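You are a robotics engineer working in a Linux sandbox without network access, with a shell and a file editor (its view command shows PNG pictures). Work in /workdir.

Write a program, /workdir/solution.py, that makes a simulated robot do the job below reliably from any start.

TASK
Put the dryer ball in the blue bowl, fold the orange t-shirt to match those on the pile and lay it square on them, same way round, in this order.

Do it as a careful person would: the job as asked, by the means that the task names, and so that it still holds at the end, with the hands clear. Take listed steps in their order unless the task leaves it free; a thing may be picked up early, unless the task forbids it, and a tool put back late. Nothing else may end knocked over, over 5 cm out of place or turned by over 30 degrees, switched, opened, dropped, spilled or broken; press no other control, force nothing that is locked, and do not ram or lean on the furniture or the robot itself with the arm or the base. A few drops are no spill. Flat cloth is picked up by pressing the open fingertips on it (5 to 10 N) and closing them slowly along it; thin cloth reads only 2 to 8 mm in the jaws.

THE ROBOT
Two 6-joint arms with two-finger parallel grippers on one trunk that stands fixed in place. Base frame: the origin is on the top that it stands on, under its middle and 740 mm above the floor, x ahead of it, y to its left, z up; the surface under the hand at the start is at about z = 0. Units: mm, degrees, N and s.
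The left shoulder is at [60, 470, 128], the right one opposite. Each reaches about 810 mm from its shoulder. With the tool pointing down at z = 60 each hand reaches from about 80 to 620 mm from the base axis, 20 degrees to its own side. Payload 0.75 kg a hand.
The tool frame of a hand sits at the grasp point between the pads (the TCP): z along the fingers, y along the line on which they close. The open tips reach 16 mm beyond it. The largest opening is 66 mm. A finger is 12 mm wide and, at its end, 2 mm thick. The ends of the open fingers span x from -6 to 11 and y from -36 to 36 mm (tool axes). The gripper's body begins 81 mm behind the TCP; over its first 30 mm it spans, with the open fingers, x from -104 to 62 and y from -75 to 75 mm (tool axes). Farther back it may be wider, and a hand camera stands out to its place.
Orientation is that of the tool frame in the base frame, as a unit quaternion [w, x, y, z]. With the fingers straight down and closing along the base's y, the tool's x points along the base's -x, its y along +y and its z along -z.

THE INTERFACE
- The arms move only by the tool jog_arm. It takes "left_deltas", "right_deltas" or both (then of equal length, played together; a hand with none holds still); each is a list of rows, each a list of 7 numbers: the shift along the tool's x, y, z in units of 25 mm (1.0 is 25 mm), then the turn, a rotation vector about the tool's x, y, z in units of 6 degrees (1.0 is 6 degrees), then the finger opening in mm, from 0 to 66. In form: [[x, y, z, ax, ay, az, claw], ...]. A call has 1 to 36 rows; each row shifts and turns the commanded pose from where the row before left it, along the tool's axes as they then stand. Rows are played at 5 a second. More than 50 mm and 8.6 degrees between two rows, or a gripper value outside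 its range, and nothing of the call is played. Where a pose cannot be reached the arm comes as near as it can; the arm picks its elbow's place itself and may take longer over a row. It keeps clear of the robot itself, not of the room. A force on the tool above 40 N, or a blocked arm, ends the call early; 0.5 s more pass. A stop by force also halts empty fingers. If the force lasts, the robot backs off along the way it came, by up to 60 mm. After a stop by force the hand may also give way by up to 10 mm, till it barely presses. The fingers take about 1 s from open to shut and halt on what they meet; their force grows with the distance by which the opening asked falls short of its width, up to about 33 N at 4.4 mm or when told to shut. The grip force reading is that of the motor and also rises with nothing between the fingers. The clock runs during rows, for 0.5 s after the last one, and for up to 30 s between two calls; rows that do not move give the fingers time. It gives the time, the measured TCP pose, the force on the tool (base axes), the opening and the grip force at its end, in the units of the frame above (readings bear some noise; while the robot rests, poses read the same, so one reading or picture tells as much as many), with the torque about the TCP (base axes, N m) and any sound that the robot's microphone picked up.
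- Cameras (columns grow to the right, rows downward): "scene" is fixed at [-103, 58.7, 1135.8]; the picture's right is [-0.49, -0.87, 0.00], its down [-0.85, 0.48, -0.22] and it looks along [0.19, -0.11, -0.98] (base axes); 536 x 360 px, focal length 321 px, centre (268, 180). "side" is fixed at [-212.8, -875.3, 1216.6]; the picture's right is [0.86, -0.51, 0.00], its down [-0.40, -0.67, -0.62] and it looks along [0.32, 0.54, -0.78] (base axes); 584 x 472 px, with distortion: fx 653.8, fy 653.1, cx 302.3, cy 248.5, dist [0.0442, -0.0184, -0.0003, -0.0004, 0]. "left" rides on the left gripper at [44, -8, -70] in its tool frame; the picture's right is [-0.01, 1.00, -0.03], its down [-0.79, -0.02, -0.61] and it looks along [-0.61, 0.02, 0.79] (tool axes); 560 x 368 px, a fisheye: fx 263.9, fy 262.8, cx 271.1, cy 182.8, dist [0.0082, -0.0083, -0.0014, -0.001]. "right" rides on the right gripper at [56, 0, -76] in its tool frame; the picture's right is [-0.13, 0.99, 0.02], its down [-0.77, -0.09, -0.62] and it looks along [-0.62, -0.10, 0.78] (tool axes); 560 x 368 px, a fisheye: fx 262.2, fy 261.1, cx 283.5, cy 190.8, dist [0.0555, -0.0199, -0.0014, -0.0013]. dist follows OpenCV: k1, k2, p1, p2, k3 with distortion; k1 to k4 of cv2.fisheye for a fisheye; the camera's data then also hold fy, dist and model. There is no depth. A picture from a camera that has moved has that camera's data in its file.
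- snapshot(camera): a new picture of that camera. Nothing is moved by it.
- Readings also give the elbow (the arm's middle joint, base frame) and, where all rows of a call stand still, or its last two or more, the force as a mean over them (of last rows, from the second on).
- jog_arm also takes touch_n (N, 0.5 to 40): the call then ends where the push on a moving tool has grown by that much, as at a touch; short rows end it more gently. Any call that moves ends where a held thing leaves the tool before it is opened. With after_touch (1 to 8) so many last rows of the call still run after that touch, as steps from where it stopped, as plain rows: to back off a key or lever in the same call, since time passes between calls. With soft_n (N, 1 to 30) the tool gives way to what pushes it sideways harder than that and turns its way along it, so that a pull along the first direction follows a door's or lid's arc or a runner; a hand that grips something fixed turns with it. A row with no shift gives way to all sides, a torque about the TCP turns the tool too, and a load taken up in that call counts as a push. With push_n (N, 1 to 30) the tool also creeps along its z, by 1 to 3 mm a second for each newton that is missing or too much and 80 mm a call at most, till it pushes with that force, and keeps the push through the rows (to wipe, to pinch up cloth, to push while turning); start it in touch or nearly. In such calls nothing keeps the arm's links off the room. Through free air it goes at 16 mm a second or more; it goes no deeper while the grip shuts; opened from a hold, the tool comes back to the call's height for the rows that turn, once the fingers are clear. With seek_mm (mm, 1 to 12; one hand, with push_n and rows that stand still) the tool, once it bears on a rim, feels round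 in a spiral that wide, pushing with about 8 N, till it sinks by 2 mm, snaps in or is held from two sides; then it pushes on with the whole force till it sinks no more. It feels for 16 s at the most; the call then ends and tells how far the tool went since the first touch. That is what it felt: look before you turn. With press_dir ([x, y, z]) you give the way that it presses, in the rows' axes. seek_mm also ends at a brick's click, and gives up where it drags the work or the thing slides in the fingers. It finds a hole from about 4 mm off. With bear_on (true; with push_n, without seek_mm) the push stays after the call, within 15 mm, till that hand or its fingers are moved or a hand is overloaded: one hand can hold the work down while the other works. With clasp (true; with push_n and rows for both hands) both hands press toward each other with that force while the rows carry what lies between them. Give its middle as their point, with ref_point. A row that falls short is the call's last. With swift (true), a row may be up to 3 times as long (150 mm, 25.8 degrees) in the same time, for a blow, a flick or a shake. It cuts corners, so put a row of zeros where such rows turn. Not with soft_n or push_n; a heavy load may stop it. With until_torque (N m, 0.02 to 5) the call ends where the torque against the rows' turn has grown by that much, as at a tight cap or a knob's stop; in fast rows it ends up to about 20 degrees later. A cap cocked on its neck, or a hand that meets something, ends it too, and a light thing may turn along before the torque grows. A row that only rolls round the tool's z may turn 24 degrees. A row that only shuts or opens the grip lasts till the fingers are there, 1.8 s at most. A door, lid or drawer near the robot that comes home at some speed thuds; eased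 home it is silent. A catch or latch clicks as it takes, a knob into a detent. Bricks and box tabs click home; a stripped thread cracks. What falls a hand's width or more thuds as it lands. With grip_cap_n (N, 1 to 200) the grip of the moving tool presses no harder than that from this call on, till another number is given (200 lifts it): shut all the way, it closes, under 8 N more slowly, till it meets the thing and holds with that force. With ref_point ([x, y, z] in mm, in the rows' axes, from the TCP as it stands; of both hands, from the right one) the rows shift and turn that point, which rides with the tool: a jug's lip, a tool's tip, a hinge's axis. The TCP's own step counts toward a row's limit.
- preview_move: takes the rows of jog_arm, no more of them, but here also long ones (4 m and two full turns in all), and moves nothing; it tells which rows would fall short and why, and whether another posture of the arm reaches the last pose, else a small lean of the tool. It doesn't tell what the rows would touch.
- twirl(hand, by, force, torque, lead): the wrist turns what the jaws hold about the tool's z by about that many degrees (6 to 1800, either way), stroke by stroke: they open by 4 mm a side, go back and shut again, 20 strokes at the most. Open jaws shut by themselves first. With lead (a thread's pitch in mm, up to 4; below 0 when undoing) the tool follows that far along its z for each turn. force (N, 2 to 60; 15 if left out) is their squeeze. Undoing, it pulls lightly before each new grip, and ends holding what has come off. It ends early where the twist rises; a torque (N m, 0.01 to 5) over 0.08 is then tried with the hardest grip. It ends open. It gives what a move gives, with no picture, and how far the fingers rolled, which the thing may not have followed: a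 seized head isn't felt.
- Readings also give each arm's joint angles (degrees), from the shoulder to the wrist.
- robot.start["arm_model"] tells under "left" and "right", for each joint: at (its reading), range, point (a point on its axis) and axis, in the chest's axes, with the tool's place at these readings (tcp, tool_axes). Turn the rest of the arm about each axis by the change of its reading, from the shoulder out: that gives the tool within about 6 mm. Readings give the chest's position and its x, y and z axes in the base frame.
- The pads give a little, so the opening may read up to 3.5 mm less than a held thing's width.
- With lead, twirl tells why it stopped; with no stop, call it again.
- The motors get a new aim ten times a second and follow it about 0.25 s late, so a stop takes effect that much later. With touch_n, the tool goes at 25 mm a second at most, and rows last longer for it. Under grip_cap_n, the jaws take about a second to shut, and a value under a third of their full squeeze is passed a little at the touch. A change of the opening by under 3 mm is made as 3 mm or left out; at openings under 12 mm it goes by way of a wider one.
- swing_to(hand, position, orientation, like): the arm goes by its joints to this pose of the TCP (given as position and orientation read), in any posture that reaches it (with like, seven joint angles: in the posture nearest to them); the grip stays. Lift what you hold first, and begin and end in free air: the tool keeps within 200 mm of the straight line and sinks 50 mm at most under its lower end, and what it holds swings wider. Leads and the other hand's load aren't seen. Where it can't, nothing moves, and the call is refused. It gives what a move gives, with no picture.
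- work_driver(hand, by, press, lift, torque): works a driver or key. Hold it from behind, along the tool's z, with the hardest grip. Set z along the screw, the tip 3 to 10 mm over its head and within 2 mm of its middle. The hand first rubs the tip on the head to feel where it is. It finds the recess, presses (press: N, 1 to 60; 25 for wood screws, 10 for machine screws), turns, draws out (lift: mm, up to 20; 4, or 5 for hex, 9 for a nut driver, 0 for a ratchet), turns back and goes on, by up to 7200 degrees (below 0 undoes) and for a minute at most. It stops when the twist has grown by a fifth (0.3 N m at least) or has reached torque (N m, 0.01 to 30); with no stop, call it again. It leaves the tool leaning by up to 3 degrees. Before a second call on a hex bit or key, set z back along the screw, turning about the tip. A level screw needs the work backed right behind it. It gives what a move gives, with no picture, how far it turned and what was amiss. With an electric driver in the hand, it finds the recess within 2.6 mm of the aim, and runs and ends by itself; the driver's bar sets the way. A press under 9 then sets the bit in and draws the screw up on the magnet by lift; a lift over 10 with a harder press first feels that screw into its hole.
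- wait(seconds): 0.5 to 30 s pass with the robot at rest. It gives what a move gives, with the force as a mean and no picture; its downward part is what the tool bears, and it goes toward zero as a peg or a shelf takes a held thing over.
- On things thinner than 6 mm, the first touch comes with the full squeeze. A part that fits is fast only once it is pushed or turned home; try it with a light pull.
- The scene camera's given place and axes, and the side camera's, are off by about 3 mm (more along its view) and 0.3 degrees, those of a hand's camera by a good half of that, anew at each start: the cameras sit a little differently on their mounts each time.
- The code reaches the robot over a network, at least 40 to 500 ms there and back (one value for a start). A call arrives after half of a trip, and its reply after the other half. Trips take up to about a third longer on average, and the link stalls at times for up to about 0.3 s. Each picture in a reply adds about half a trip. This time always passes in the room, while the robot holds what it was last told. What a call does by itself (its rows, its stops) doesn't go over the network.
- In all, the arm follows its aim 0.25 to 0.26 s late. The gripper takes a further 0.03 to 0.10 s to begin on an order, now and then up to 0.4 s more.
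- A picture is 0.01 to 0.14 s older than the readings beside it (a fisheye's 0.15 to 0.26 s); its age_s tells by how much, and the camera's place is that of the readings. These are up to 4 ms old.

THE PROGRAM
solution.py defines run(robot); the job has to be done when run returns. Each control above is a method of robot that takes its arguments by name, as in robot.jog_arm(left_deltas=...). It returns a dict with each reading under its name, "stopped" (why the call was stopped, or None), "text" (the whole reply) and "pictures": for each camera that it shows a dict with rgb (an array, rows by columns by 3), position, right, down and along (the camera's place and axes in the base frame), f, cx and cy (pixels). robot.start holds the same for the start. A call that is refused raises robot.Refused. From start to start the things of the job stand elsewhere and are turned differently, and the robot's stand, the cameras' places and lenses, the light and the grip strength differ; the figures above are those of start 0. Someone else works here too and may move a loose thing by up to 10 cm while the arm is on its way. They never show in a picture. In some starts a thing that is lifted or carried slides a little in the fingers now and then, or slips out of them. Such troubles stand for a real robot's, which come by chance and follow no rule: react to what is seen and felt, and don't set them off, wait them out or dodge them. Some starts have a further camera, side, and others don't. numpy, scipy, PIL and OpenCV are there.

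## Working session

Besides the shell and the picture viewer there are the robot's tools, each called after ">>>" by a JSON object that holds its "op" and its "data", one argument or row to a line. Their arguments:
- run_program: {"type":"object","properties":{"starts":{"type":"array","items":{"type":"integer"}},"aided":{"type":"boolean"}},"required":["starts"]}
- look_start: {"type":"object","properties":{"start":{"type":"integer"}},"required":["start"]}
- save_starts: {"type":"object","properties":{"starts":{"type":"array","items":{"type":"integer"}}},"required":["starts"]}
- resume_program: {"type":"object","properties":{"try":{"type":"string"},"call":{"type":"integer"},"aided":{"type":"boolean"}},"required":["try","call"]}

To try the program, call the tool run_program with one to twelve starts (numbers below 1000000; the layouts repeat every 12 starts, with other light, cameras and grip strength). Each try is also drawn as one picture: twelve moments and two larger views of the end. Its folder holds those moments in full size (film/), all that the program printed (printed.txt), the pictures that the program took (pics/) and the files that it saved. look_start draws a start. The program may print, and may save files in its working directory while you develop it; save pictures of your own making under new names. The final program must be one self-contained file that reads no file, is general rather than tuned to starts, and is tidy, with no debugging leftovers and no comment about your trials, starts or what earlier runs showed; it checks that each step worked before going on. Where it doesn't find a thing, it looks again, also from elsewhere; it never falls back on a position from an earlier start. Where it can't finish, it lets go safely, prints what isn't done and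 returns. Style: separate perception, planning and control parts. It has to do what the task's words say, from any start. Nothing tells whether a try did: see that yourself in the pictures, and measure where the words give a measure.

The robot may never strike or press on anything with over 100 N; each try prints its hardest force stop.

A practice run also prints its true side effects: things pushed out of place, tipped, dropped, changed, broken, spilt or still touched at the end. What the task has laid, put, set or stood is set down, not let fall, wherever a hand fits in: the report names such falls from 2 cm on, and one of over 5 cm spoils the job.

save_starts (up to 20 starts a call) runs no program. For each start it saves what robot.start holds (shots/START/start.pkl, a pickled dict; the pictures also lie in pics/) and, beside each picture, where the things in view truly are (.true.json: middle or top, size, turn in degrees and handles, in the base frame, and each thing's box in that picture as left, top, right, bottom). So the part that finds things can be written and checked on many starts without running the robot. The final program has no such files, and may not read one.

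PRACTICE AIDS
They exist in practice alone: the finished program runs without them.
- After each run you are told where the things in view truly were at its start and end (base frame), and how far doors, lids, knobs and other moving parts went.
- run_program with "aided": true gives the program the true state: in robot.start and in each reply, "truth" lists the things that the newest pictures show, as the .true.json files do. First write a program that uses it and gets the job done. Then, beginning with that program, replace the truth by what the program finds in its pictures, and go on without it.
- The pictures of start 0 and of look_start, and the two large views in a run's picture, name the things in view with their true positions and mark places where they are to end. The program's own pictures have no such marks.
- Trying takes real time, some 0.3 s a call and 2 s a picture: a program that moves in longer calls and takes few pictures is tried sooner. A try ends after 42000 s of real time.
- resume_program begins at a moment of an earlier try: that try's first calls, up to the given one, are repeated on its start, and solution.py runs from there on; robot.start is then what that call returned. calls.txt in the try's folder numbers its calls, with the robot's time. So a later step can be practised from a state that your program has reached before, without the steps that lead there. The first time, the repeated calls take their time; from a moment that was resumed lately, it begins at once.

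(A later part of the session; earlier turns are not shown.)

```bash
cd /workdir; mkdir -p src tools; cat > tools/cam.py <<'EOF'
import numpy as np, cv2, pickle, json
def project(p, P):
    P=np.asarray(P,float); d=P-np.asarray(p['position'])
    x=d@np.asarray(p['right']); y=d@np.asarray(p['down']); z=d@np.asarray(p['along'])
    k=p.get('dist'); fy=p.get('fy',p['f'])
    if p.get('model')=='fisheye':
        r=np.hypot(x,y); t=np.arctan2(r,z); t2=t*t
        s=t*(1+t2*(k[0]+t2*(k[1]+t2*(k[2]+t2*k[3]))))/np.maximum(r,1e-9)
        s=np.where(t>1.45,1e3,s)
        a,b=x*s,y*s
    else:
        a,b=x/z,y/z
        if k is not None:
            r2=a*a+b*b; g=1+r2*(k[0]+r2*(k[1]+r2*k[4]))
            a,b=a*g+2*k[2]*a*b+k[3]*(r2+2*a*a), b*g+k[2]*(r2+2*b*b)+2*k[3]*a*b
    return np.stack([p['f']*a+p['cx'],fy*b+p['cy']],-1)
def top(p,z=0,x0=-350,x1=600,y0=-700,y1=700,res=2.0,grid=True):
    # picture: up = +x, left = +y
    xs=np.arange(x1,x0,-res); ys=np.arange(y1,y0,-res)
    X,Y=np.meshgrid(xs,ys,indexing='ij')
    uv=project(p,np.stack([X,Y,np.full_like(X,z)],-1)).astype(np.float32)
    im=cv2.remap(np.ascontiguousarray(p['rgb'][...,::-1]),uv[...,0]-0.5,uv[...,1]-0.5,cv2.INTER_CUBIC)
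    if grid:
        for x in range(-400,700,100):
            for y in range(-700,701,100):
                c=(int((y1-y)/res),int((x1-x)/res))
                cv2.drawMarker(im,c,(0,0,255) if x==0 or y==0 else (255,0,255),cv2.MARKER_CROSS,5)
    return im
def start(s): return pickle.load(open(f'/workdir/shots/{s}/start.pkl','rb'))
def load(f):
    p=json.load(open(f[:-4]+'.json')); p['rgb']=cv2.imread(f)[...,::-1].copy()
    for k in ('position','right','down','along'): p[k]=np.array(p[k])
    return p
EOF
cd tools; python3 -c "
from cam import *
ims=[top(start(s)['pictures']['scene'],res=2.6) for s in range(12)]
cv2.imwrite('../v/a.png',np.vstack([np.hstack(ims[i:i+3]) for i in (0,3,6,9)]))
a=start(2)['pictures']['side']['rgb'][230:430,220:584,::-1]; b=start(4)['pictures']['side']['rgb'][265:465,180:544,::-1]
cv2.imwrite('../v/b.png',cv2.resize(np.vstack([a,b]),None,fx=3.5,fy=3.5,interpolation=cv2.INTER_CUBIC))
for s in range(20):
    d=start(s); print(s,d['left_position'],d['right_position'],list(d['pictures']), d['pictures']['scene']['f'],d['pictures']['scene']['position'])
"
```

```text
0 [288.1, 0.1, 222.5] [340.6, -313.2, 253.9] ['scene', 'right', 'left', 'side'] 320.6 [-103.    58.7 1135.8]
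1 [396.5, 469.8, 286.4] [298.3, -371.4, 291.4] ['scene', 'right', 'left', 'side'] 401.9 [  94.7  110.2 1183.8]
2 [286.6, 21.1, 216.6] [378.6, -378.4, 299.8] ['scene', 'right', 'left', 'side'] 269.5 [  -8.   174.9 1104.2]
3 [317.9, 153.6, 219.8] [264.7, -114.1, 277.5] ['scene', 'right', 'left', 'side'] 346.5 [ -35.1  -27.3 1074.5]
4 [316.6, 154.9, 224.1] [275.5, -85.9, 276.3] ['scene', 'right', 'left', 'side'] 340.0 [ 256.8  -54.8 1093.6]
5 [350.7, 36.4, 220.5] [336.9, -246.7, 245.8] ['scene', 'right', 'left', 'side'] 427.4 [ -20.4  -62.4 1083.9]
6 [351.2, 33.7, 213.3] [421.0, -405.2, 251.2] ['scene', 'right', 'left', 'side'] 388.6 [  49.2 -125.6 1101.3]
7 [294.3, 196.1, 268.9] [348.0, -56.0, 212.9] ['scene', 'right', 'left', 'side'] 375.9 [ 82.3 -65.  990.1]
8 [327.5, 129.8, 223.1] [266.4, -109.5, 274.5] ['scene', 'right', 'left', 'side'] 305.4 [ -42.4   46.7 1031.2]
9 [351.7, 31.1, 220.6] [341.5, -241.1, 267.1] ['scene', 'right', 'left', 'side'] 417.9 [ 202.8  142.3 1093. ]
10 [346.1, 65.2, 217.8] [366.1, -199.3, 218.6] ['scene', 'right', 'left', 'side'] 390.0 [ -15.2 -110.8 1102.6]
11 [287.8, 1.1, 218.4] [312.5, -315.6, 259.2] ['scene', 'right', 'left', 'side'] 437.4 [   4.5  -68.4 1051.9]
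12 [287.8, 12.5, 222.7] [396.1, -439.6, 248.0] ['scene', 'right', 'left', 'side'] 299.6 [-128.8  111.9 1114.7]
13 [396.9, 469.8, 287.3] [322.4, -475.1, 292.4] ['scene', 'right', 'left', 'side'] 409.6 [-141.9  279.1 1500.8]
14 [348.9, 45.8, 216.3] [274.9, -222.6, 306.0] ['scene', 'right', 'left', 'side'] 336.5 [  96.6 -436.7 1065.1]
15 [314.9, 160.0, 269.6] [335.0, -110.4, 257.3] ['scene', 'right', 'left', 'side'] 377.0 [  48.4  270.  1041.1]
16 [307.1, 174.5, 275.1] [344.6, -74.9, 222.7] ['scene', 'right', 'left', 'side'] 411.8 [ 114.1  327.8 1057.5]
17 [343.7, 78.0, 220.7] [371.6, -310.5, 222.5] ['scene', 'right', 'left', 'side'] 330.0 [ 286.4 -139.7 1063.6]
18 [287.5, 20.1, 213.2] [331.3, -253.6, 252.9] ['scene', 'right', 'left', 'side'] 322.9 [   3.8   29.3 1097.5]
19 [283.8, 211.5, 317.6] [336.4, -103.9, 213.3] ['scene', 'right', 'left', 'side'] 346.8 [  22.1 -126.8  982.5]
```

View /workdir/v/a.png

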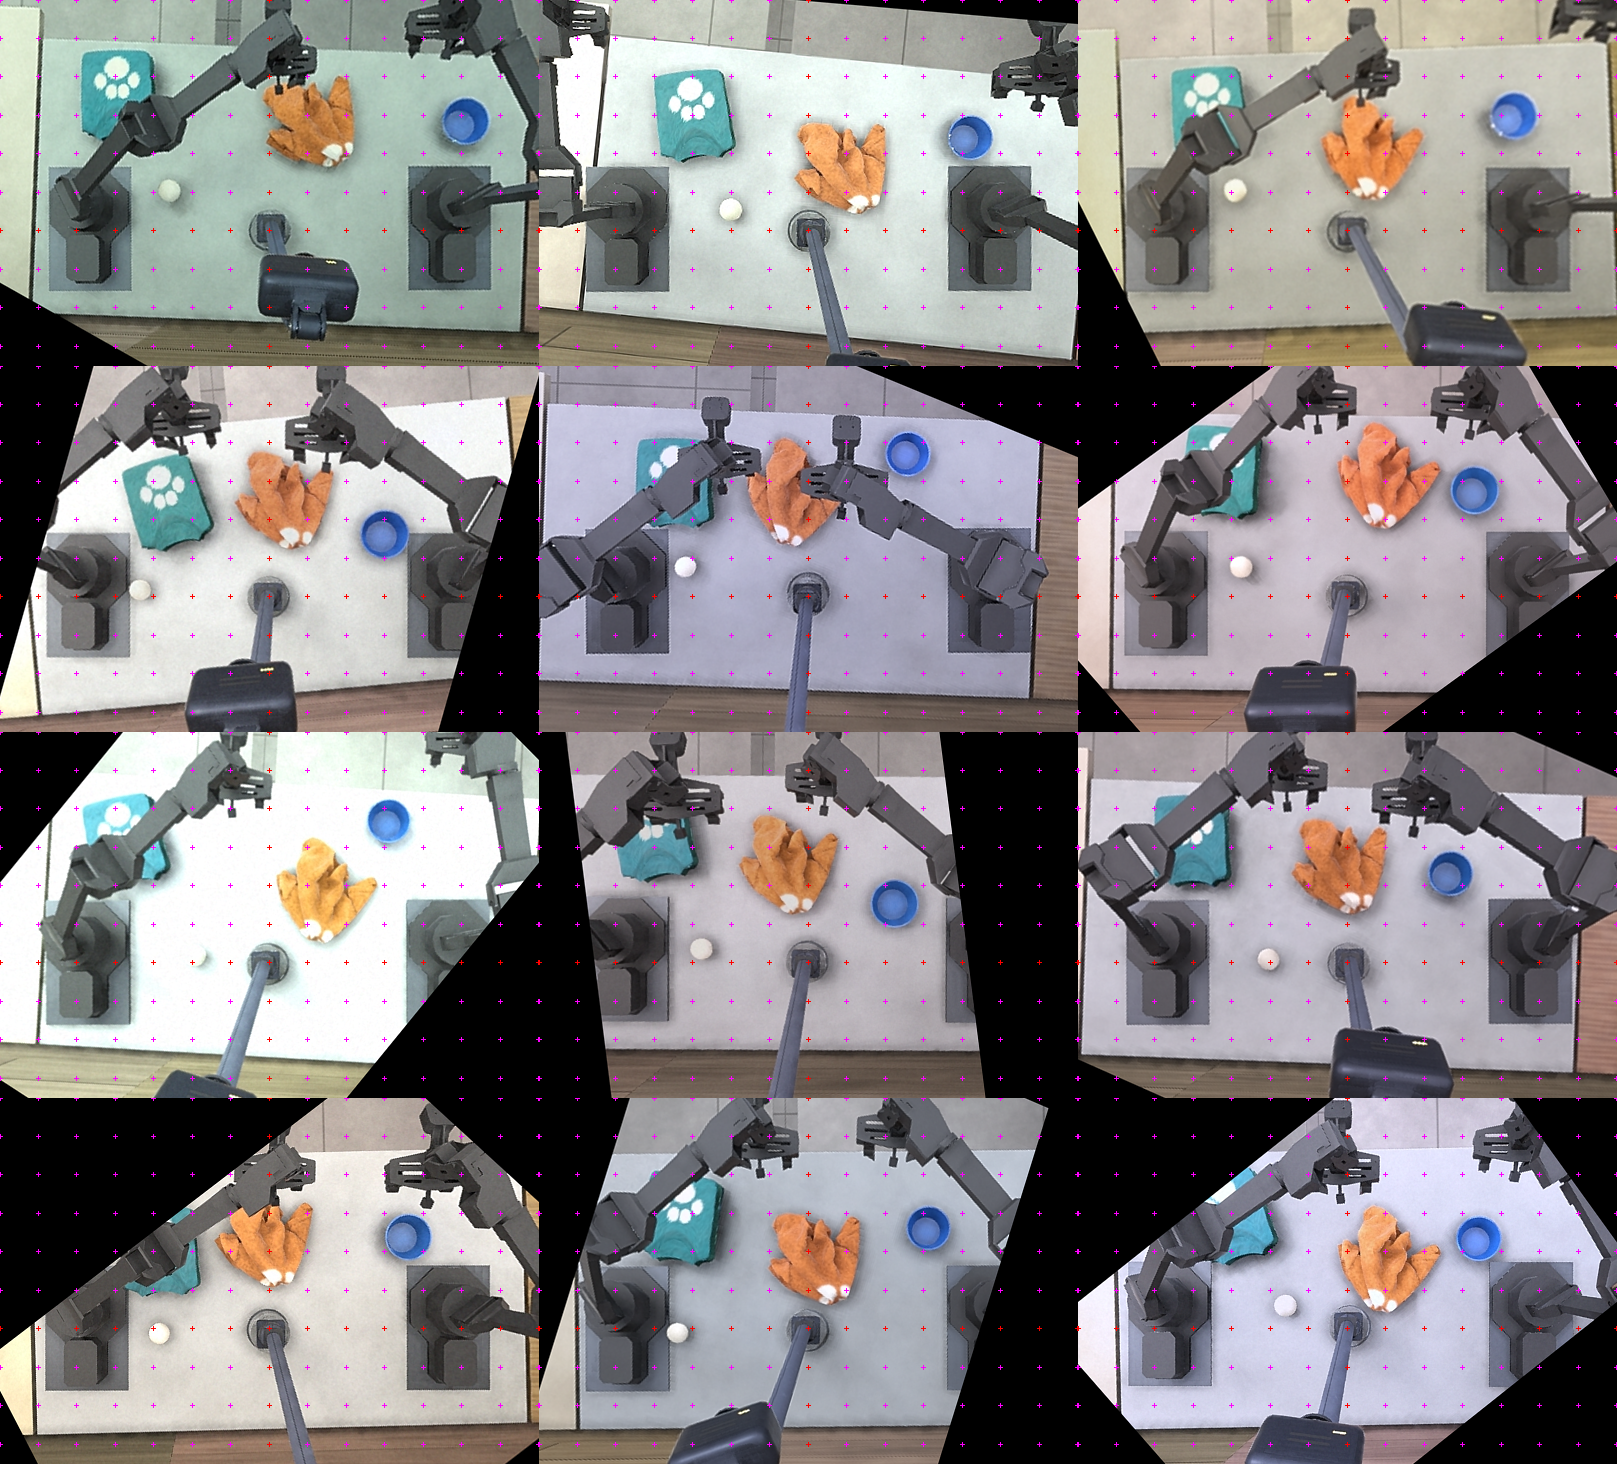

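View /workdir/v/b.png

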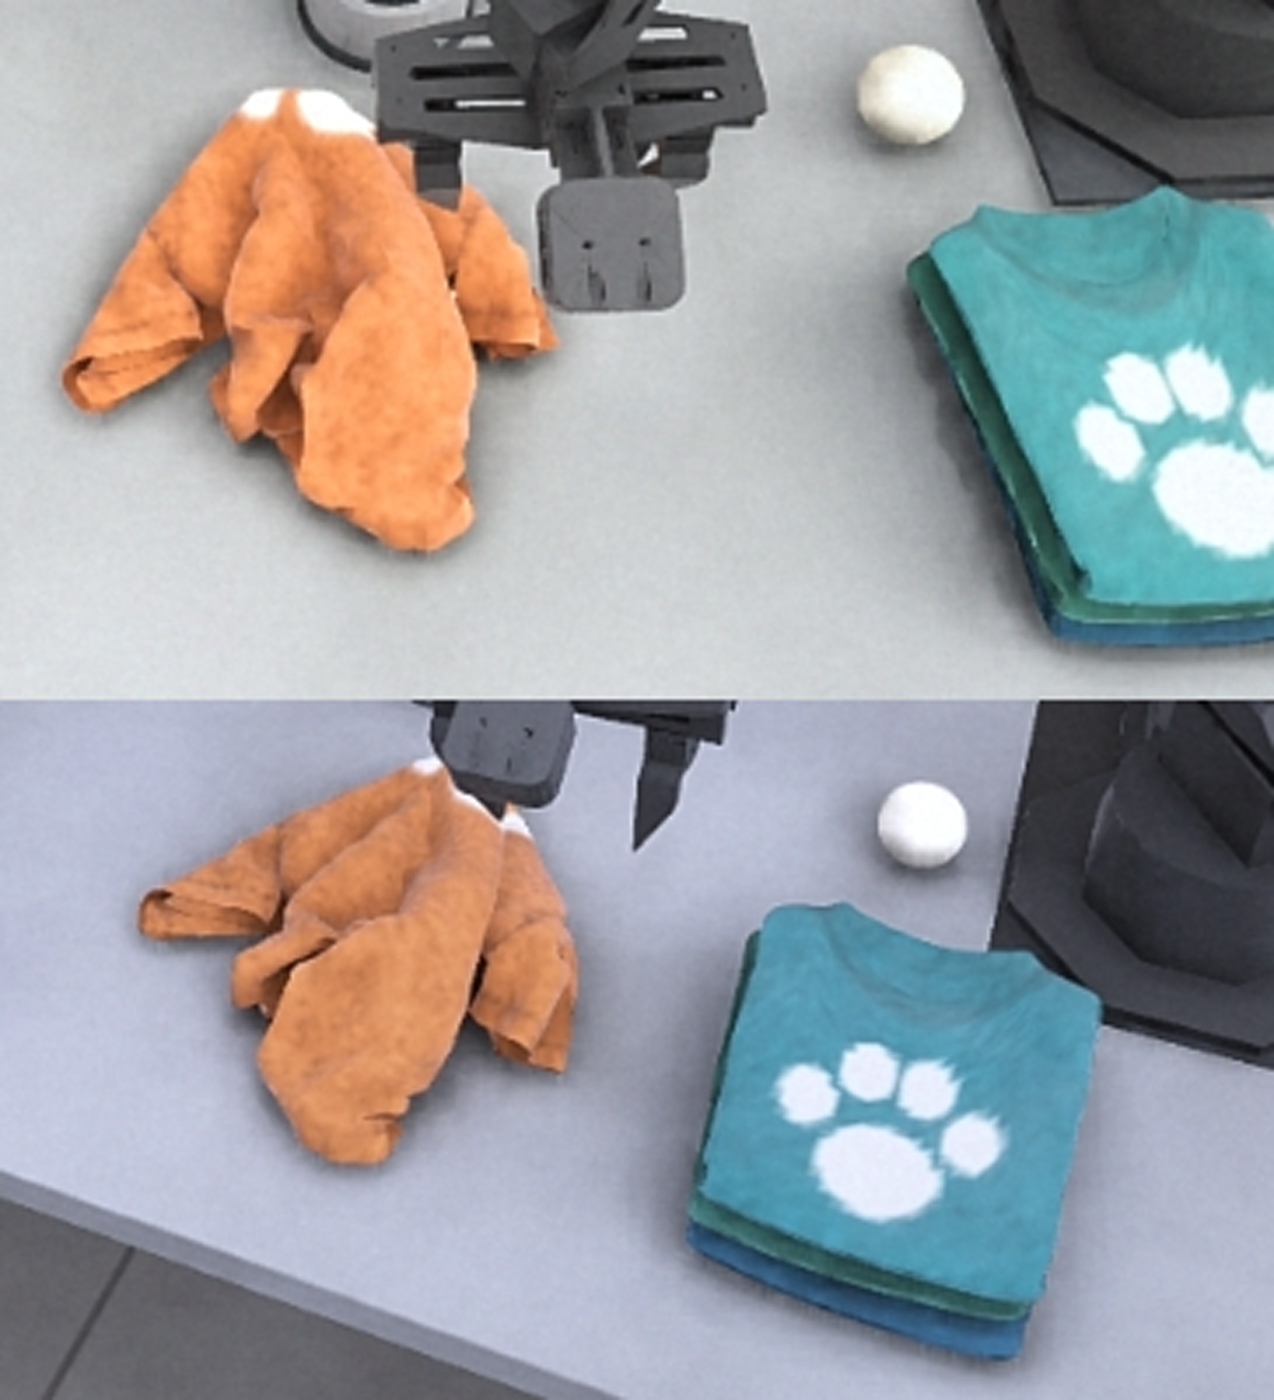

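```bash
cd /workdir; cat > solution.py <<'EOF'
import time, numpy as np, os
from scipy.spatial.transform import Rotation as Rot
def R(q): return Rot.from_quat([q[1],q[2],q[3],q[0]])
def run(robot):
    print(os.getcwd(), [a for a in dir(robot) if not a.startswith('_')])
    print(robot.start.get('truth'))
    def call(name,**k):
        t=time.time(); r=getattr(robot,name)(**k)
        print('==',name,round(time.time()-t,1),list(r.keys()),list(r.get('pictures',{})))
        print(r['text'])
        return r
    z=[0,0,0,0,0,0,66]
    call('jog_arm',left_deltas=[z])
    call('jog_arm',left_deltas=[z])
    call('jog_arm',left_deltas=[[0,1,-0.4,0,0,0,66]]*10,right_deltas=[[0,0.4,0,0,0,0,66]]*10)
    call('jog_arm',left_deltas=[z]*3)
    call('preview_move',left_deltas=[[0,-20,0,0,0,0,66]])
    call('snapshot',camera='scene')
    call('jog_arm',right_deltas=[[0.2,0.4,0.4,0,0,0,66]]*10)
    call('jog_arm',right_deltas=[[0,0,0,0,1,0,66]]*5)
    call('snapshot',camera='right')
    r=call('wait',seconds=2)
    print(r.get('truth'))
EOF
```

```text
(no output)
```

>>> {"op": "run_program", "data": {
  "starts": [0],
  "aided": true
}}

```text
start 0: the program ran to its end; ended at 14 s after 10 calls; force stops 0; side effects: none; picture: runs/002_start0/film.png
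truly, at the start (base frame, mm): dryer ball middle [100.0, 258.0, 27.0], turned 71.0 degrees; blue bowl top [272.0, -494.0, 3.0], turned 97.0 degrees; orange t-shirt middle [270.0, -110.0, 20.0], its own corners (two of the hem, then the upper outer ends) [[311.0, -109.0, 2.0], [319.0, -85.0, 1.0], [238.0, -19.0, 1.0], [392.0, -172.0, 1.0]], the middle of its top edge [281.0, -158.0, 1.0], 28% lying open; enamel bowl middle [272.0, -494.0, 19.0], turned 97.0 degrees; folded t-shirt middle [336.0, 383.0, 51.0], turned 91.0 degrees; folded t-shirt middle [328.0, 375.0, 30.0], turned 92.0 degrees; folded t-shirt middle [334.0, 384.0, 10.0], turned 89.0 degrees
truly, at the end (base frame, mm): dryer ball middle [100.0, 258.0, 27.0], turned 71.0 degrees; blue bowl top [272.0, -494.0, 3.0], turned 97.0 degrees; orange t-shirt middle [270.0, -110.0, 20.0], its own corners (two of the hem, then the upper outer ends) [[311.0, -109.0, 2.0], [319.0, -85.0, 1.0], [238.0, -19.0, 1.0], [392.0, -172.0, 1.0]], the middle of its top edge [281.0, -158.0, 1.0], 28% lying open; folded t-shirt middle [336.0, 383.0, 51.0], turned 91.0 degrees; folded t-shirt middle [328.0, 375.0, 30.0], turned 92.0 degrees; folded t-shirt middle [334.0, 384.0, 10.0], turned 89.0 degrees; enamel bowl middle [272.0, -494.0, 19.0], turned 97.0 degrees
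0.1, 0.1, 128.0]
chest axes: [[1.0, 0.0, 0.0], [0.0, 1.0, 0.0], [0.0, 0.0, 1.0]]
== snapshot 0.8 ['stopped', 'text', 'taken', 'truth', 'pictures'] ['right']
taken
== wait 1.5 ['stopped', 'text', 'time_s', 'left_position', 'left_orientation', 'left_ft_force', 'left_mean force', 'left_ft_torque', 'left_grip_width', 'left_finger_force', 'left_joint angles', 'left_elbow', 'right_position', 'right_orientation', 'right_ft_force', 'right_mean force', 'right_ft_torque', 'right_grip_width', 'right_finger_force', 'right_joint angles', 'right_elbow', 'chest position', 'chest axes', 'truth', 'pictures'] []
time_s: 14.3
left_position: [291.9, 247.9, 325.5]
left_orientation: [-0.007, 0.003, 1.0, 0.003]
left_ft_force: [6.4, -5.6, 4.8]
left_mean force: [6.31, -5.73, 4.77]
left_ft_torque: [-0.16, -0.03, -0.04]
left_grip_width: 65.9
left_finger_force: 0.0
left_joint angles: [43.6, -3.9, 0.0, 75.6, 0.3, 109.1, 43.4]
left_elbow: [88.1, 443.0, 431.0]
right_position: [289.9, -114.5, 153.1]
right_orientation: [-0.262, 0.0, 0.965, -0.007]
right_ft_force: [-8.7, -9.3, -2.6]
right_mean force: [-7.94, -8.33, -2.67]
right_ft_torque: [0.1, -0.25, -0.03]
right_grip_width: 65.9
right_finger_force: 0.0
right_joint angles: [47.2, 27.4, 0.0, 70.7, 21.9, 103.3, 48.1]
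right_elbow: [189.9, -329.9, 367.2]
chest position: [0.1, 0.1, 128.0]
chest axes: [[1.0, 0.0, 0.0], [0.0, 1.0, 0.0], [0.0, 0.0, 1.0]]
[{'name': 'dryer ball', 'centre': [100.0, 258.0, 27.0], 'size': [57.0, 57.0, 54.0], 'yaw': 71.0, 'tilt': 0, 'foot_top_z': [0.0, 54.0]}, {'name': 'blue bowl', 'top': [272.0, -494.0, 3.0], 'size': [81.0, 81.0], 'yaw': 97.0}, {'name': 'orange t-shirt', 'centre': [270.0, -110.0, 20.0], 'corners': [[230.0, 10.0, 2.0], [184.0, -200.0, 18.0], [395.0, -202.0, 3.0], [363.0, 9.0, 5.0]], 'top_z': 67.0, 'own_corners': [[311.0, -109.0, 2.0], [319.0, -85.0, 1.0], [238.0, -19.0, 1.0], [392.0, -172.0, 1.0]], 'lies_open': 0.28, 'neck': [281.0, -158.0, 1.0]}, {'name': 'folded t-shirt', 'centre': [336.0, 383.0, 51.0], 'size': [189.0, 229.0, 21.0], 'yaw': 91.0, 'tilt': 0, 'foot_top_z': [41.0, 62.0]}, {'name': 'folded t-shirt', 'centre': [328.0, 375.0, 30.0], 'size': [189.0, 229.0, 21.0], 'yaw': 92.0, 'tilt': 0, 'foot_top_z': [18.0, 43.0]}, {'name': 'folded t-shirt', 'centre': [334.0, 384.0, 10.0], 'size': [189.0, 229.0, 21.0], 'yaw': 89.0, 'tilt': 0, 'foot_top_z': [-3.0, 22.0]}, {'name': 'enamel bowl', 'centre': [272.0, -494.0, 19.0], 'size': [118.0, 118.0, 40.0], 'yaw': 97.0, 'tilt': 0, 'foot_top_z': [0.0, 39.0]}]
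```

```bash
cd /workdir; ls -R runs/002_start0; cat runs/002_start0/calls.txt; grep -v -e chest -e elbow -e torque -e finger_force runs/002_start0/printed.txt | cut -c1-250; grep '^==' runs/002_start0/printed.txt | sed 's/\[.stopped.*pictures.\]//'
```

```text
runs/002_start0:
calls.txt
film
film.png
pics
printed.txt
solution.py

runs/002_start0/film:
00_0s.png
01_0s.png
02_6s.png
03_6s.png
04_6s.png
05_7s.png
06_7s.png
07_14s.png
08_14s.png
09_14s.png
10_14s.png
11_14s.png

runs/002_start0/pics:
000_left.json
000_left.png
000_right.json
000_right.png
000_scene.json
000_scene.png
000_side.json
000_side.png
007_scene.json
007_scene.png
010_right.json
010_right.png
1 1.1 s jog_arm
2 2.0 s jog_arm
3 4.8 s jog_arm
4 6.2 s jog_arm
5 6.4 s preview_move
6 6.6 s snapshot
7 9.5 s jog_arm
8 11.2 s jog_arm
9 11.4 s snapshot
10 14.3 s wait
/workdir/runs/002_start0 ['Refused', 'start']
[{'name': 'dryer ball', 'centre': [100.0, 258.0, 27.0], 'size': [57.0, 57.0, 54.0], 'yaw': 71.0, 'tilt': 0, 'foot_top_z': [0.0, 54.0]}, {'name': 'blue bowl', 'top': [272.0, -494.0, 3.0], 'size': [81.0, 81.0], 'yaw': 97.0}, {'name': 'orange t-shirt', 
time_s: 1.1
left_position: [287.4, 0.1, 223.1]
left_orientation: [-0.005, 0.004, 1.0, 0.007]
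left_ft_force: [0.7, -2.4, 2.6]
left_mean force: [-2.51, 4.69, -2.71]
left_grip_width: 65.9
left_joint angles: [64.1, 43.6, 0.0, 23.1, 0.2, 114.3, 63.7]
right_position: [340.6, -313.2, 254.0]
right_orientation: [-0.007, 0.0, 1.0, -0.003]
right_ft_force: [2.8, 1.3, 3.2]
right_mean force: [2.28, 1.6, 2.56]
right_grip_width: 65.9
right_joint angles: [29.1, -6.5, 0.0, 92.5, 0.2, 94.8, 29.1]
left joints allow a turn about the tool's z of: [230.0, -110.0]
time_s: 2.0
left_position: [287.7, -0.1, 222.0]
left_orientation: [-0.005, 0.004, 1.0, 0.007]
left_ft_force: [2.7, -8.5, 4.5]
left_mean force: [4.07, -8.34, 4.31]
left_grip_width: 65.9
left_joint angles: [64.1, 43.6, 0.0, 23.3, 0.2, 114.1, 63.7]
right_position: [340.6, -313.2, 254.0]
right_orientation: [-0.007, 0.0, 1.0, -0.003]
right_ft_force: [3.0, 1.9, 3.9]
right_mean force: [3.32, 1.68, 2.62]
right_grip_width: 65.9
right_joint angles: [29.1, -6.5, 0.0, 92.5, 0.2, 94.8, 29.1]
left joints allow a turn about the tool's z of: [230.0, -110.0]
time_s: 4.8
left_position: [292.2, 247.2, 325.6]
left_orientation: [-0.007, 0.003, 1.0, 0.003]
left_ft_force: [5.8, -5.7, 3.9]
left_grip_width: 65.9
left_joint angles: [43.6, -3.8, 0.0, 75.5, 0.4, 109.1, 43.4]
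right_position: [340.6, -215.7, 253.0]
right_orientation: [-0.005, 0.0, 1.0, -0.003]
right_ft_force: [-6.3, -6.2, -5.4]
right_grip_width: 65.9
right_joint angles: [42.1, 4.4, 0.0, 79.9, 0.2, 96.4, 42.1]
left joints allow a turn about the tool's z of: [210.0, -130.0]
right joints allow a turn about the tool's z of: [130.0, -210.0]
time_s: 6.2
left_position: [292.0, 247.9, 325.5]
left_orientation: [-0.007, 0.003, 1.0, 0.003]
left_ft_force: [6.4, -6.6, 4.2]
left_mean force: [6.24, -6.05, 4.63]
left_grip_width: 65.9
left_joint angles: [43.6, -3.9, 0.0, 75.6, 0.3, 109.1, 43.4]
right_position: [340.6, -215.8, 253.0]
right_orientation: [-0.005, 0.0, 1.0, -0.003]
right_ft_force: [-6.5, -5.9, -5.9]
right_mean force: [-6.1, -5.8, -5.65]
right_grip_width: 65.9
right_joint angles: [42.1, 4.4, 0.0, 79.9, 0.2, 96.4, 42.1]
left joints allow a turn about the tool's z of: [210.0, -130.0]
== preview_move 0.3 ['stopped', 'text', 'left hand would fall short', 'truth', 'pictures'] []
left hand would fall short: row 1 (row 1: joint 5 at its end (1 is at the shoulder); short by 332.0 mm and 0.0 degrees; no clear posture reaches the last pose from here)
== snapshot 0.5 ['stopped', 'text', 'taken', 'truth', 'pictures'] ['scene']
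taken
time_s: 9.5
left_position: [292.0, 247.9, 325.5]
left_orientation: [-0.007, 0.003, 1.0, 0.003]
left_ft_force: [7.0, -6.0, 5.7]
left_grip_width: 65.9
left_joint angles: [43.6, -3.9, 0.0, 75.6, 0.3, 109.1, 43.4]
right_position: [290.4, -114.6, 157.8]
right_orientation: [-0.002, 0.0, 1.0, 0.0]
right_ft_force: [0.4, 1.4, 3.7]
right_grip_width: 65.9
right_joint angles: [57.0, 13.5, 0.0, 85.8, 0.2, 80.8, 56.8]
right joints allow a turn about the tool's z of: [110.0, -230.0]
time_s: 11.2
left_position: [292.0, 247.9, 325.5]
left_orientation: [-0.007, 0.003, 1.0, 0.003]
left_ft_force: [6.9, -5.7, 4.8]
left_grip_width: 65.9
left_joint angles: [43.6, -3.9, 0.0, 75.6, 0.3, 109.1, 43.4]
right_position: [290.0, -114.6, 153.1]
right_orientation: [-0.26, 0.0, 0.966, -0.005]
right_ft_force: [-7.9, -8.0, -3.0]
right_grip_width: 65.9
right_joint angles: [47.2, 27.1, 0.0, 71.0, 21.8, 102.9, 48.1]
right joints allow a turn about the tool's z of: [120.0, -220.0]
== snapshot 0.8 ['stopped', 'text', 'taken', 'truth', 'pictures'] ['right']
taken
time_s: 14.3
left_position: [291.9, 247.9, 325.5]
left_orientation: [-0.007, 0.003, 1.0, 0.003]
left_ft_force: [6.4, -5.6, 4.8]
left_mean force: [6.31, -5.73, 4.77]
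left_grip_width: 65.9
left_joint angles: [43.6, -3.9, 0.0, 75.6, 0.3, 109.1, 43.4]
right_position: [289.9, -114.5, 153.1]
right_orientation: [-0.262, 0.0, 0.965, -0.007]
right_ft_force: [-8.7, -9.3, -2.6]
right_mean force: [-7.94, -8.33, -2.67]
right_grip_width: 65.9
right_joint angles: [47.2, 27.4, 0.0, 70.7, 21.9, 103.3, 48.1]
[{'name': 'dryer ball', 'centre': [100.0, 258.0, 27.0], 'size': [57.0, 57.0, 54.0], 'yaw': 71.0, 'tilt': 0, 'foot_top_z': [0.0, 54.0]}, {'name': 'blue bowl', 'top': [272.0, -494.0, 3.0], 'size': [81.0, 81.0], 'yaw': 97.0}, {'name': 'orange t-shirt', 
== jog_arm 0.7  []
== jog_arm 0.6  []
== jog_arm 1.7  []
== jog_arm 0.8  []
== preview_move 0.3  []
== snapshot 0.5  ['scene']
== jog_arm 1.7  []
== jog_arm 1.1  []
== snapshot 0.8  ['right']
== wait 1.5  []
```

View /workdir/runs/002_start0/film.png

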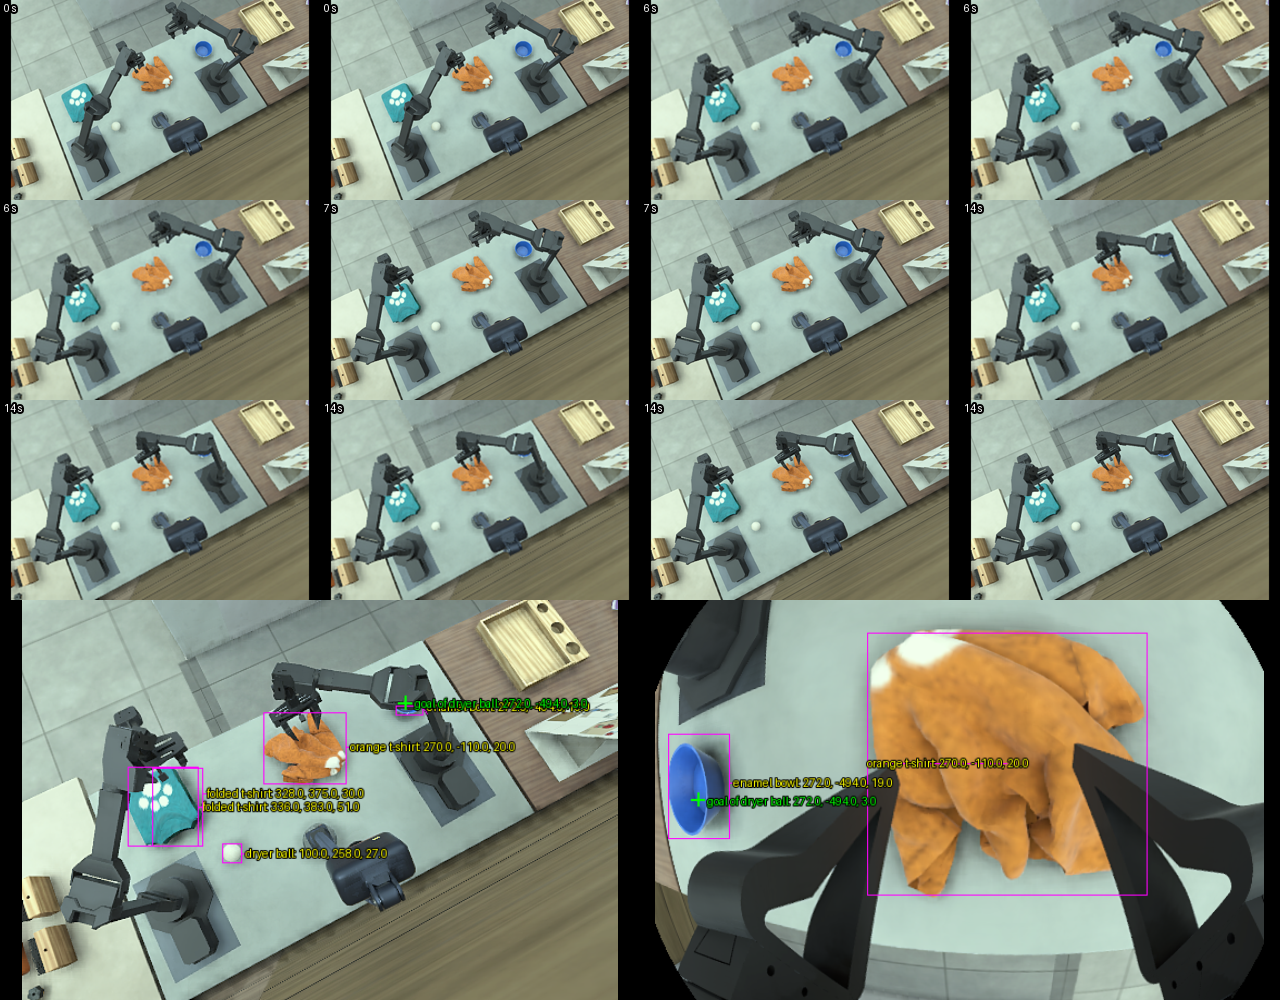

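```bash
cd /workdir; cat > src/x_base.py <<'EOF'
import time
import numpy as np, cv2
from scipy.spatial.transform import Rotation as Rot
HANDS=('left','right')
SH={'left':np.array([60.,470,128]),'right':np.array([60.,-470,128])}
DOWN=Rot.from_quat([0,1,0,0])
def unit(v):
    v=np.asarray(v,float); return v/max(np.linalg.norm(v),1e-9)
def dirv(a): return np.array([np.cos(np.radians(a)),np.sin(np.radians(a))])
def tool(yaw=0,lean=0,toward=0):
    """fingers down, turned by yaw, tips then swung by lean toward the bearing."""
    d=dirv(toward)
    return Rot.from_rotvec(np.radians(lean)*np.array([d[1],-d[0],0]))*Rot.from_euler('z',yaw,degrees=True)*DOWN
TIP=np.array([0,0,16.])
class Bot:
    def __init__(s,robot):
        s.r=robot; s.last=robot.start
        if 'left_position' not in s.last: s.last=robot.wait(seconds=0.5)
        s.pos={};s.rot={};s.grip={}
        s.t0=time.time(); s.n=0
        for h in HANDS:
            s.sync(h); w=s.last[h+'_grip_width']; s.grip[h]=0 if w<12 else min(66,w)
    def meas(s,h):
        q=s.last[h+'_orientation']; return np.array(s.last[h+'_position'],float),Rot.from_quat([q[1],q[2],q[3],q[0]])
    def tip(s,h):
        p,r=s.meas(h); return p+r.apply(TIP)
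    def aim(s,h): return s.pos[h]+s.rot[h].apply(TIP)
    def sync(s,h): s.pos[h],s.rot[h]=s.meas(h)
    def log(s,tag):
        L=s.last
        print(f"[{s.n} {L['time_s']:.0f}s/{time.time()-s.t0:.0f}] {tag}",*[f"| {h[0]} {np.round(s.tip(h),1)} e{np.round(s.tip(h)-s.aim(h),1)} F{np.round(L[h+'_ft_force'])} w{L[h+'_grip_width']} g{L[h+'_finger_force']}" for h in HANDS],L['stopped'] or '')
    def play(s,tracks,**kw):
        """tracks: hand -> list of (tip position, rotation, grip), one a row."""
        n=max(len(t) for t in tracks.values())
        for i in range(0,n,36):
            args={}
            for h,t in tracks.items():
                rows=[]
                for k in range(i,min(n,i+36)):
                    p,r,g=t[min(k,len(t)-1)]
                    p=np.asarray(p,float)-r.apply(TIP)
                    d=s.rot[h].inv().apply(p-s.pos[h])/25; a=(s.rot[h].inv()*r).as_rotvec(degrees=True)/6
                    rows.append([*map(float,d),*map(float,a),float(g)])
                    s.pos[h],s.rot[h],s.grip[h]=p,r,g
                args[h+'_deltas']=rows
            s.last=s.r.jog_arm(**args,**kw); s.n+=1
            extra=[l for l in s.last['text'].split('\n') if not l.startswith(('time_s','left_','right_','chest','left joints','right joints'))]
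            if extra: print('   !!',extra)
            if s.last['stopped']:
                for h in tracks: s.sync(h)
                return False
        return True
    def go(s,speed=150,hold=0,tag='go',opts={},**ways):
        """ways: hand -> list of (tip position|None, rotation|None, grip|None)"""
        ways={h:(w if isinstance(w,list) else [w]) for h,w in ways.items()}
        cur={h:(s.aim(h),s.rot[h],s.grip[h]) for h in ways}; tr={h:[] for h in ways}
        k=3 if opts.get('swift') else 1
        for i in range(max(len(w) for w in ways.values())):
            nxt={};n=1
            sp=speed[i] if isinstance(speed,list) else speed
            for h,w in ways.items():
                t=tuple(w[min(i,len(w)-1)])+(None,None)
                nxt[h]=tuple(c if v is None else v for c,v in zip(cur[h],t))
                nxt[h]=(np.asarray(nxt[h][0],float),)+nxt[h][1:]
                n=max(n,np.linalg.norm(nxt[h][0]-cur[h][0])/min(sp/5,46*k),np.degrees((cur[h][1].inv()*nxt[h][1]).magnitude())/(8.3*k))
            n=int(np.ceil(n-1e-6))
            for h in ways:
                (p0,r0,g0),(p1,r1,g1)=cur[h],nxt[h]; v=(r0.inv()*r1).as_rotvec()
                tr[h]+=[(p0+(p1-p0)*u,r0*Rot.from_rotvec(v*u),g0+(g1-g0)*u) for u in np.arange(1,n+1)/n]
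            cur=nxt
        for h in tr: tr[h]+=[tr[h][-1]]*hold
        ok=s.play(tr,**opts); s.log(tag); return ok
    def jaws(s,hands,w,rows=1,**kw):
        ok=s.play({h:[(s.aim(h),s.rot[h],s.grip[h]+(w-s.grip[h])*(i+1)/rows) for i in range(rows)] for h in hands},**kw); s.log('jaws'); return ok
    def pinch(s,hands,push=6,rows=8,pre=4):
        s.play({h:[(s.aim(h),s.rot[h],s.grip[h])]*pre+[(s.aim(h),s.rot[h],s.grip[h]*(1-(i+1)/rows)) for i in range(rows)] for h in hands},push_n=push); s.log('pinch')
        for h in hands: s.pos[h]=s.pos[h]+s.rot[h].apply([0,0,s.rot[h].inv().apply(s.meas(h)[0]-s.pos[h])[2]])
    def snap(s,*cams):
        out=[]
        for c in cams or ('scene','side'):
            r=s.r.snapshot(camera=c); s.n+=1; out.append(r['pictures'][c])
            for t in r.get('truth',[]):
                if t['name'].startswith('orange'): s.shirt=t
        if hasattr(s,'shirt'):
            t=s.shirt; print('   shirt',s.n,np.int_(t['own_corners']).tolist(),'neck',t['neck'],'open',t['lies_open'],'top',t['top_z'])
        return out
EOF
cat > tools/m.py <<'EOF'
"""montage: m.py rundir [cams] [from] [to] ; scene is drawn top-down"""
import sys,glob,os
sys.path.insert(0,'/workdir/tools')
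from cam import *
def tile(f,W=480,H=400):
    p=load(f); n=os.path.basename(f)[:-4]
    if 'scene' in n: im=top(p,0,-130,570,-420,420,840/W)
    else:
        im=p['rgb'][...,::-1]; k=min(W/im.shape[1],H/im.shape[0]); im=cv2.resize(im,None,fx=k,fy=k,interpolation=cv2.INTER_AREA if k<1 else cv2.INTER_CUBIC)
    o=np.zeros((H,W,3),np.uint8); o[:im.shape[0],:im.shape[1]]=im[:H,:W]
    cv2.putText(o,n,(4,16),0,0.55,(0,0,0),3);cv2.putText(o,n,(4,16),0,0.55,(0,255,255),1)
    return o
def grid(ims,c=4):
    c=min(c,len(ims))
    while len(ims)%c: ims.append(np.zeros_like(ims[0]))
    return np.vstack([np.hstack(ims[i:i+c]) for i in range(0,len(ims),c)])
def rundir(a):
    return sorted(glob.glob('/workdir/runs/*'),key=lambda d:int(os.path.basename(d).split('_')[0]))[-1] if a=='last' else glob.glob(f'/workdir/runs/{int(a):03d}_*')[0]
if __name__=='__main__':
    d=rundir(sys.argv[1]); cams=(sys.argv[2] if len(sys.argv)>2 else 'scene,side,left,right').split(',')
    lo=int(sys.argv[3]) if len(sys.argv)>3 else 1; hi=int(sys.argv[4]) if len(sys.argv)>4 else 9999
    W=int(sys.argv[5]) if len(sys.argv)>5 else 420
    fs=[f for f in sorted(glob.glob(d+'/pics/*.png')) if os.path.basename(f)[:-4].split('_')[1] in cams and lo<=int(os.path.basename(f).split('_')[0])<=hi]
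    cv2.imwrite('/workdir/v/a.png',grid([tile(f,W,W*5//6) for f in fs],max(1,1700//W))); print(d,len(fs))
EOF
cat > exp.py <<'EOF'
def run(robot):
    b=Bot(robot)
    L=np.array([225,-12.]); R=np.array([360,-185.])
    b.go(left=((*L,90),tool(-20,10,-70),50),right=((*R,90),tool(0,10,60),50))
    b.snap('scene','side','left','right')
    b.go(speed=60,left=((*L,8),),right=((*R,8),))
    b.pinch(HANDS)
    print(b.last['text'])
    b.snap('left','right')
    b.go(speed=100,left=((260,30,150),),right=((340,-210,150),))
    b.snap()
    b.go(speed=100,left=((300,110,330),tool(0,30,-90)),right=((300,-250,330),tool(0,30,90)))
    b.snap()
    b.go(speed=100,left=((300,190,450),tool(0,45,-90)),right=((300,-250,450),tool(0,45,90)))
    b.snap('scene','side','left','right')
EOF
cat > mk <<'EOF'
#!/bin/sh
cat /workdir/src/x_base.py /workdir/exp.py > /workdir/solution.py; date
EOF
chmod +x mk; ./mk
```

```text
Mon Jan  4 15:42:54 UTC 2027
```

>>> {"op": "run_program", "data": {
  "starts": [0],
  "aided": true
}}

```text
start 0: the program ran to its end; ended at 27 s after 20 calls; force stops 0; side effects: child tee is still touched; picture: runs/003_start0/film.png
truly, at the start (base frame, mm): dryer ball middle [100.0, 258.0, 27.0], turned 71.0 degrees; blue bowl top [272.0, -494.0, 3.0], turned 97.0 degrees; orange t-shirt middle [270.0, -110.0, 20.0], its own corners (two of the hem, then the upper outer ends) [[311.0, -109.0, 2.0], [319.0, -85.0, 1.0], [238.0, -19.0, 1.0], [392.0, -172.0, 1.0]], the middle of its top edge [281.0, -158.0, 1.0], 28% lying open; enamel bowl middle [272.0, -494.0, 19.0], turned 97.0 degrees; folded t-shirt middle [336.0, 383.0, 51.0], turned 91.0 degrees; folded t-shirt middle [328.0, 375.0, 30.0], turned 92.0 degrees; folded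 t-shirt middle [334.0, 384.0, 10.0], turned 89.0 degrees
truly, at the end (base frame, mm): dryer ball middle [100.0, 258.0, 27.0], turned 71.0 degrees; blue bowl top [272.0, -494.0, 3.0], turned 97.0 degrees; orange t-shirt middle [296.0, -31.0, 364.0], its own corners (two of the hem, then the upper outer ends) [[283.0, -169.0, 183.0], [305.0, 98.0, 187.0], [309.0, 183.0, 425.0], [320.0, -245.0, 440.0]], the middle of its top edge [294.0, -42.0, 351.0], 16% lying open; folded t-shirt middle [336.0, 383.0, 51.0], turned 91.0 degrees
[1 3s/2] go | l [224.9 -10.4  81.7] e[-0.1  1.6 -8.3] F[  4. -11.  -0.] w48.9 g0.0 | r [ 362.  -187.1   95.1] e[ 2.  -2.1  5.1] F[1. 1. 4.] w50.2 g0.0 
   shirt 5 [[311, -109, 2], [319, -85, 1], [238, -19, 1], [392, -172, 1]] neck [281.0, -158.0, 1.0] open 0.28 top 67.0
[6 6s/10] go | l [226.8 -14.   16.9] e[ 1.8 -2.   8.9] F[-0. -1.  3.] w48.9 g0.0 | r [ 363.7 -183.8   13. ] e[3.7 1.2 5. ] F[1. 1. 4.] w50.2 g0.0 
[7 15s/96] pinch | l [226.5 -21.6   3.1] e[ 1.5 -9.6 -4.9] F[-0. -0.  8.] w4.3 g32.5 | r [ 365.4 -180.6    4.2] e[ 5.4  4.4 -3.8] F[-1. -1. 10.] w4.9 g33.5 
time_s: 15.4
left_position: [225.4, -18.5, 18.8]
left_orientation: [0.05, 0.169, 0.98, -0.089]
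left_ft_force: [-0.5, -0.1, 7.5]
left_mean force: [-0.63, 0.53, 7.96]
left_ft_torque: [-0.26, -0.05, 0.01]
left_grip_width: 4.3
left_finger_force: 32.5
left_joint angles: [71.4, 31.7, 0.0, 85.5, -0.3, 51.0, 51.8]
left_elbow: [126.9, 272.0, 352.0]
right_position: [363.8, -183.2, 19.9]
right_orientation: [0.051, 0.002, 0.995, 0.082]
right_ft_force: [-0.8, -0.8, 10.1]
right_mean force: [-1.2, -1.89, 8.36]
right_ft_torque: [-0.17, 0.24, 0.08]
right_grip_width: 4.9
right_finger_force: 33.5
right_joint angles: [41.9, 16.6, 0.0, 110.9, 4.6, 42.0, 38.9]
right_elbow: [166.0, -374.8, 397.9]
left joints allow a turn about the tool's z of: [220.0, -120.0]
right joints allow a turn about the tool's z of: [130.0, -210.0]
chest position: [0.1, 0.1, 128.0]
chest axes: [[1.0, 0.0, 0.0002], [0.0, 1.0, -0.0001], [-0.0002, 0.0001, 1.0]]
   shirt 9 [[313, -111, 2], [319, -85, 1], [241, -20, 2], [387, -180, 10]] neck [281.0, -157.0, 1.0] open 0.27 top 64.0
[10 18s/132] go | l [260.1  29.2 128.9] e[  0.1  -0.8 -21.1] F[ 0. -1. -5.] w4.1 g32.9 | r [ 339.8 -209.1  135.9] e[ -0.2   0.9 -14.1] F[ 0.  1. -6.] w4.6 g32.8 
   shirt 12 [[335, -114, 1], [334, -74, 1], [275, 32, 127], [363, -209, 141]] neck [296.0, -107.0, 1.0] open 0.29 top 162.0
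[13 22s/165] go | l [301.6 110.7 311.2] e[  1.6   0.7 -18.8] F[ 1. -1. -4.] w4.1 g32.7 | r [ 302.6 -247.5  316.1] e[  2.6   2.5 -13.9] F[ 0.  2. -6.] w4.6 g33.2 
   shirt 15 [[274, -219, 47], [312, 57, 46], [315, 115, 305], [326, -250, 318]] neck [287.0, -83.0, 200.0] open 0.16 top 335.0
[16 25s/200] go | l [297.5 181.8 433.9] e[ -2.5  -8.2 -16.1] F[ 1. -9. -3.] w3.8 g33.1 | r [ 295.4 -242.9  441.2] e[-4.6  7.1 -8.8] F[-5.  6. -9.] w4.6 g33.0 
   shirt 20 [[283, -169, 183], [305, 98, 186], [309, 183, 425], [320, -245, 440]] neck [293.0, -42.0, 351.0] open 0.16 top 453.0
```

```bash
cd /workdir; python3 tools/m.py last; cat $(ls -d runs/* | tail -1)/printed.txt
```

```text
/workdir/runs/003_start0 14
[1 3s/2] go | l [224.9 -10.4  81.7] e[-0.1  1.6 -8.3] F[  4. -11.  -0.] w48.9 g0.0 | r [ 362.  -187.1   95.1] e[ 2.  -2.1  5.1] F[1. 1. 4.] w50.2 g0.0 
   shirt 5 [[311, -109, 2], [319, -85, 1], [238, -19, 1], [392, -172, 1]] neck [281.0, -158.0, 1.0] open 0.28 top 67.0
[6 6s/10] go | l [226.8 -14.   16.9] e[ 1.8 -2.   8.9] F[-0. -1.  3.] w48.9 g0.0 | r [ 363.7 -183.8   13. ] e[3.7 1.2 5. ] F[1. 1. 4.] w50.2 g0.0 
[7 15s/96] pinch | l [226.5 -21.6   3.1] e[ 1.5 -9.6 -4.9] F[-0. -0.  8.] w4.3 g32.5 | r [ 365.4 -180.6    4.2] e[ 5.4  4.4 -3.8] F[-1. -1. 10.] w4.9 g33.5 
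time_s: 15.4
left_position: [225.4, -18.5, 18.8]
left_orientation: [0.05, 0.169, 0.98, -0.089]
left_ft_force: [-0.5, -0.1, 7.5]
left_mean force: [-0.63, 0.53, 7.96]
left_ft_torque: [-0.26, -0.05, 0.01]
left_grip_width: 4.3
left_finger_force: 32.5
left_joint angles: [71.4, 31.7, 0.0, 85.5, -0.3, 51.0, 51.8]
left_elbow: [126.9, 272.0, 352.0]
right_position: [363.8, -183.2, 19.9]
right_orientation: [0.051, 0.002, 0.995, 0.082]
right_ft_force: [-0.8, -0.8, 10.1]
right_mean force: [-1.2, -1.89, 8.36]
right_ft_torque: [-0.17, 0.24, 0.08]
right_grip_width: 4.9
right_finger_force: 33.5
right_joint angles: [41.9, 16.6, 0.0, 110.9, 4.6, 42.0, 38.9]
right_elbow: [166.0, -374.8, 397.9]
left joints allow a turn about the tool's z of: [220.0, -120.0]
right joints allow a turn about the tool's z of: [130.0, -210.0]
chest position: [0.1, 0.1, 128.0]
chest axes: [[1.0, 0.0, 0.0002], [0.0, 1.0, -0.0001], [-0.0002, 0.0001, 1.0]]
   shirt 9 [[313, -111, 2], [319, -85, 1], [241, -20, 2], [387, -180, 10]] neck [281.0, -157.0, 1.0] open 0.27 top 64.0
[10 18s/132] go | l [260.1  29.2 128.9] e[  0.1  -0.8 -21.1] F[ 0. -1. -5.] w4.1 g32.9 | r [ 339.8 -209.1  135.9] e[ -0.2   0.9 -14.1] F[ 0.  1. -6.] w4.6 g32.8 
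   shirt 12 [[335, -114, 1], [334, -74, 1], [275, 32, 127], [363, -209, 141]] neck [296.0, -107.0, 1.0] open 0.29 top 162.0
[13 22s/165] go | l [301.6 110.7 311.2] e[  1.6   0.7 -18.8] F[ 1. -1. -4.] w4.1 g32.7 | r [ 302.6 -247.5  316.1] e[  2.6   2.5 -13.9] F[ 0.  2. -6.] w4.6 g33.2 
   shirt 15 [[274, -219, 47], [312, 57, 46], [315, 115, 305], [326, -250, 318]] neck [287.0, -83.0, 200.0] open 0.16 top 335.0
[16 25s/200] go | l [297.5 181.8 433.9] e[ -2.5  -8.2 -16.1] F[ 1. -9. -3.] w3.8 g33.1 | r [ 295.4 -242.9  441.2] e[-4.6  7.1 -8.8] F[-5.  6. -9.] w4.6 g33.0 
   shirt 20 [[283, -169, 183], [305, 98, 186], [309, 183, 425], [320, -245, 440]] neck [293.0, -42.0, 351.0] open 0.16 top 453.0
```

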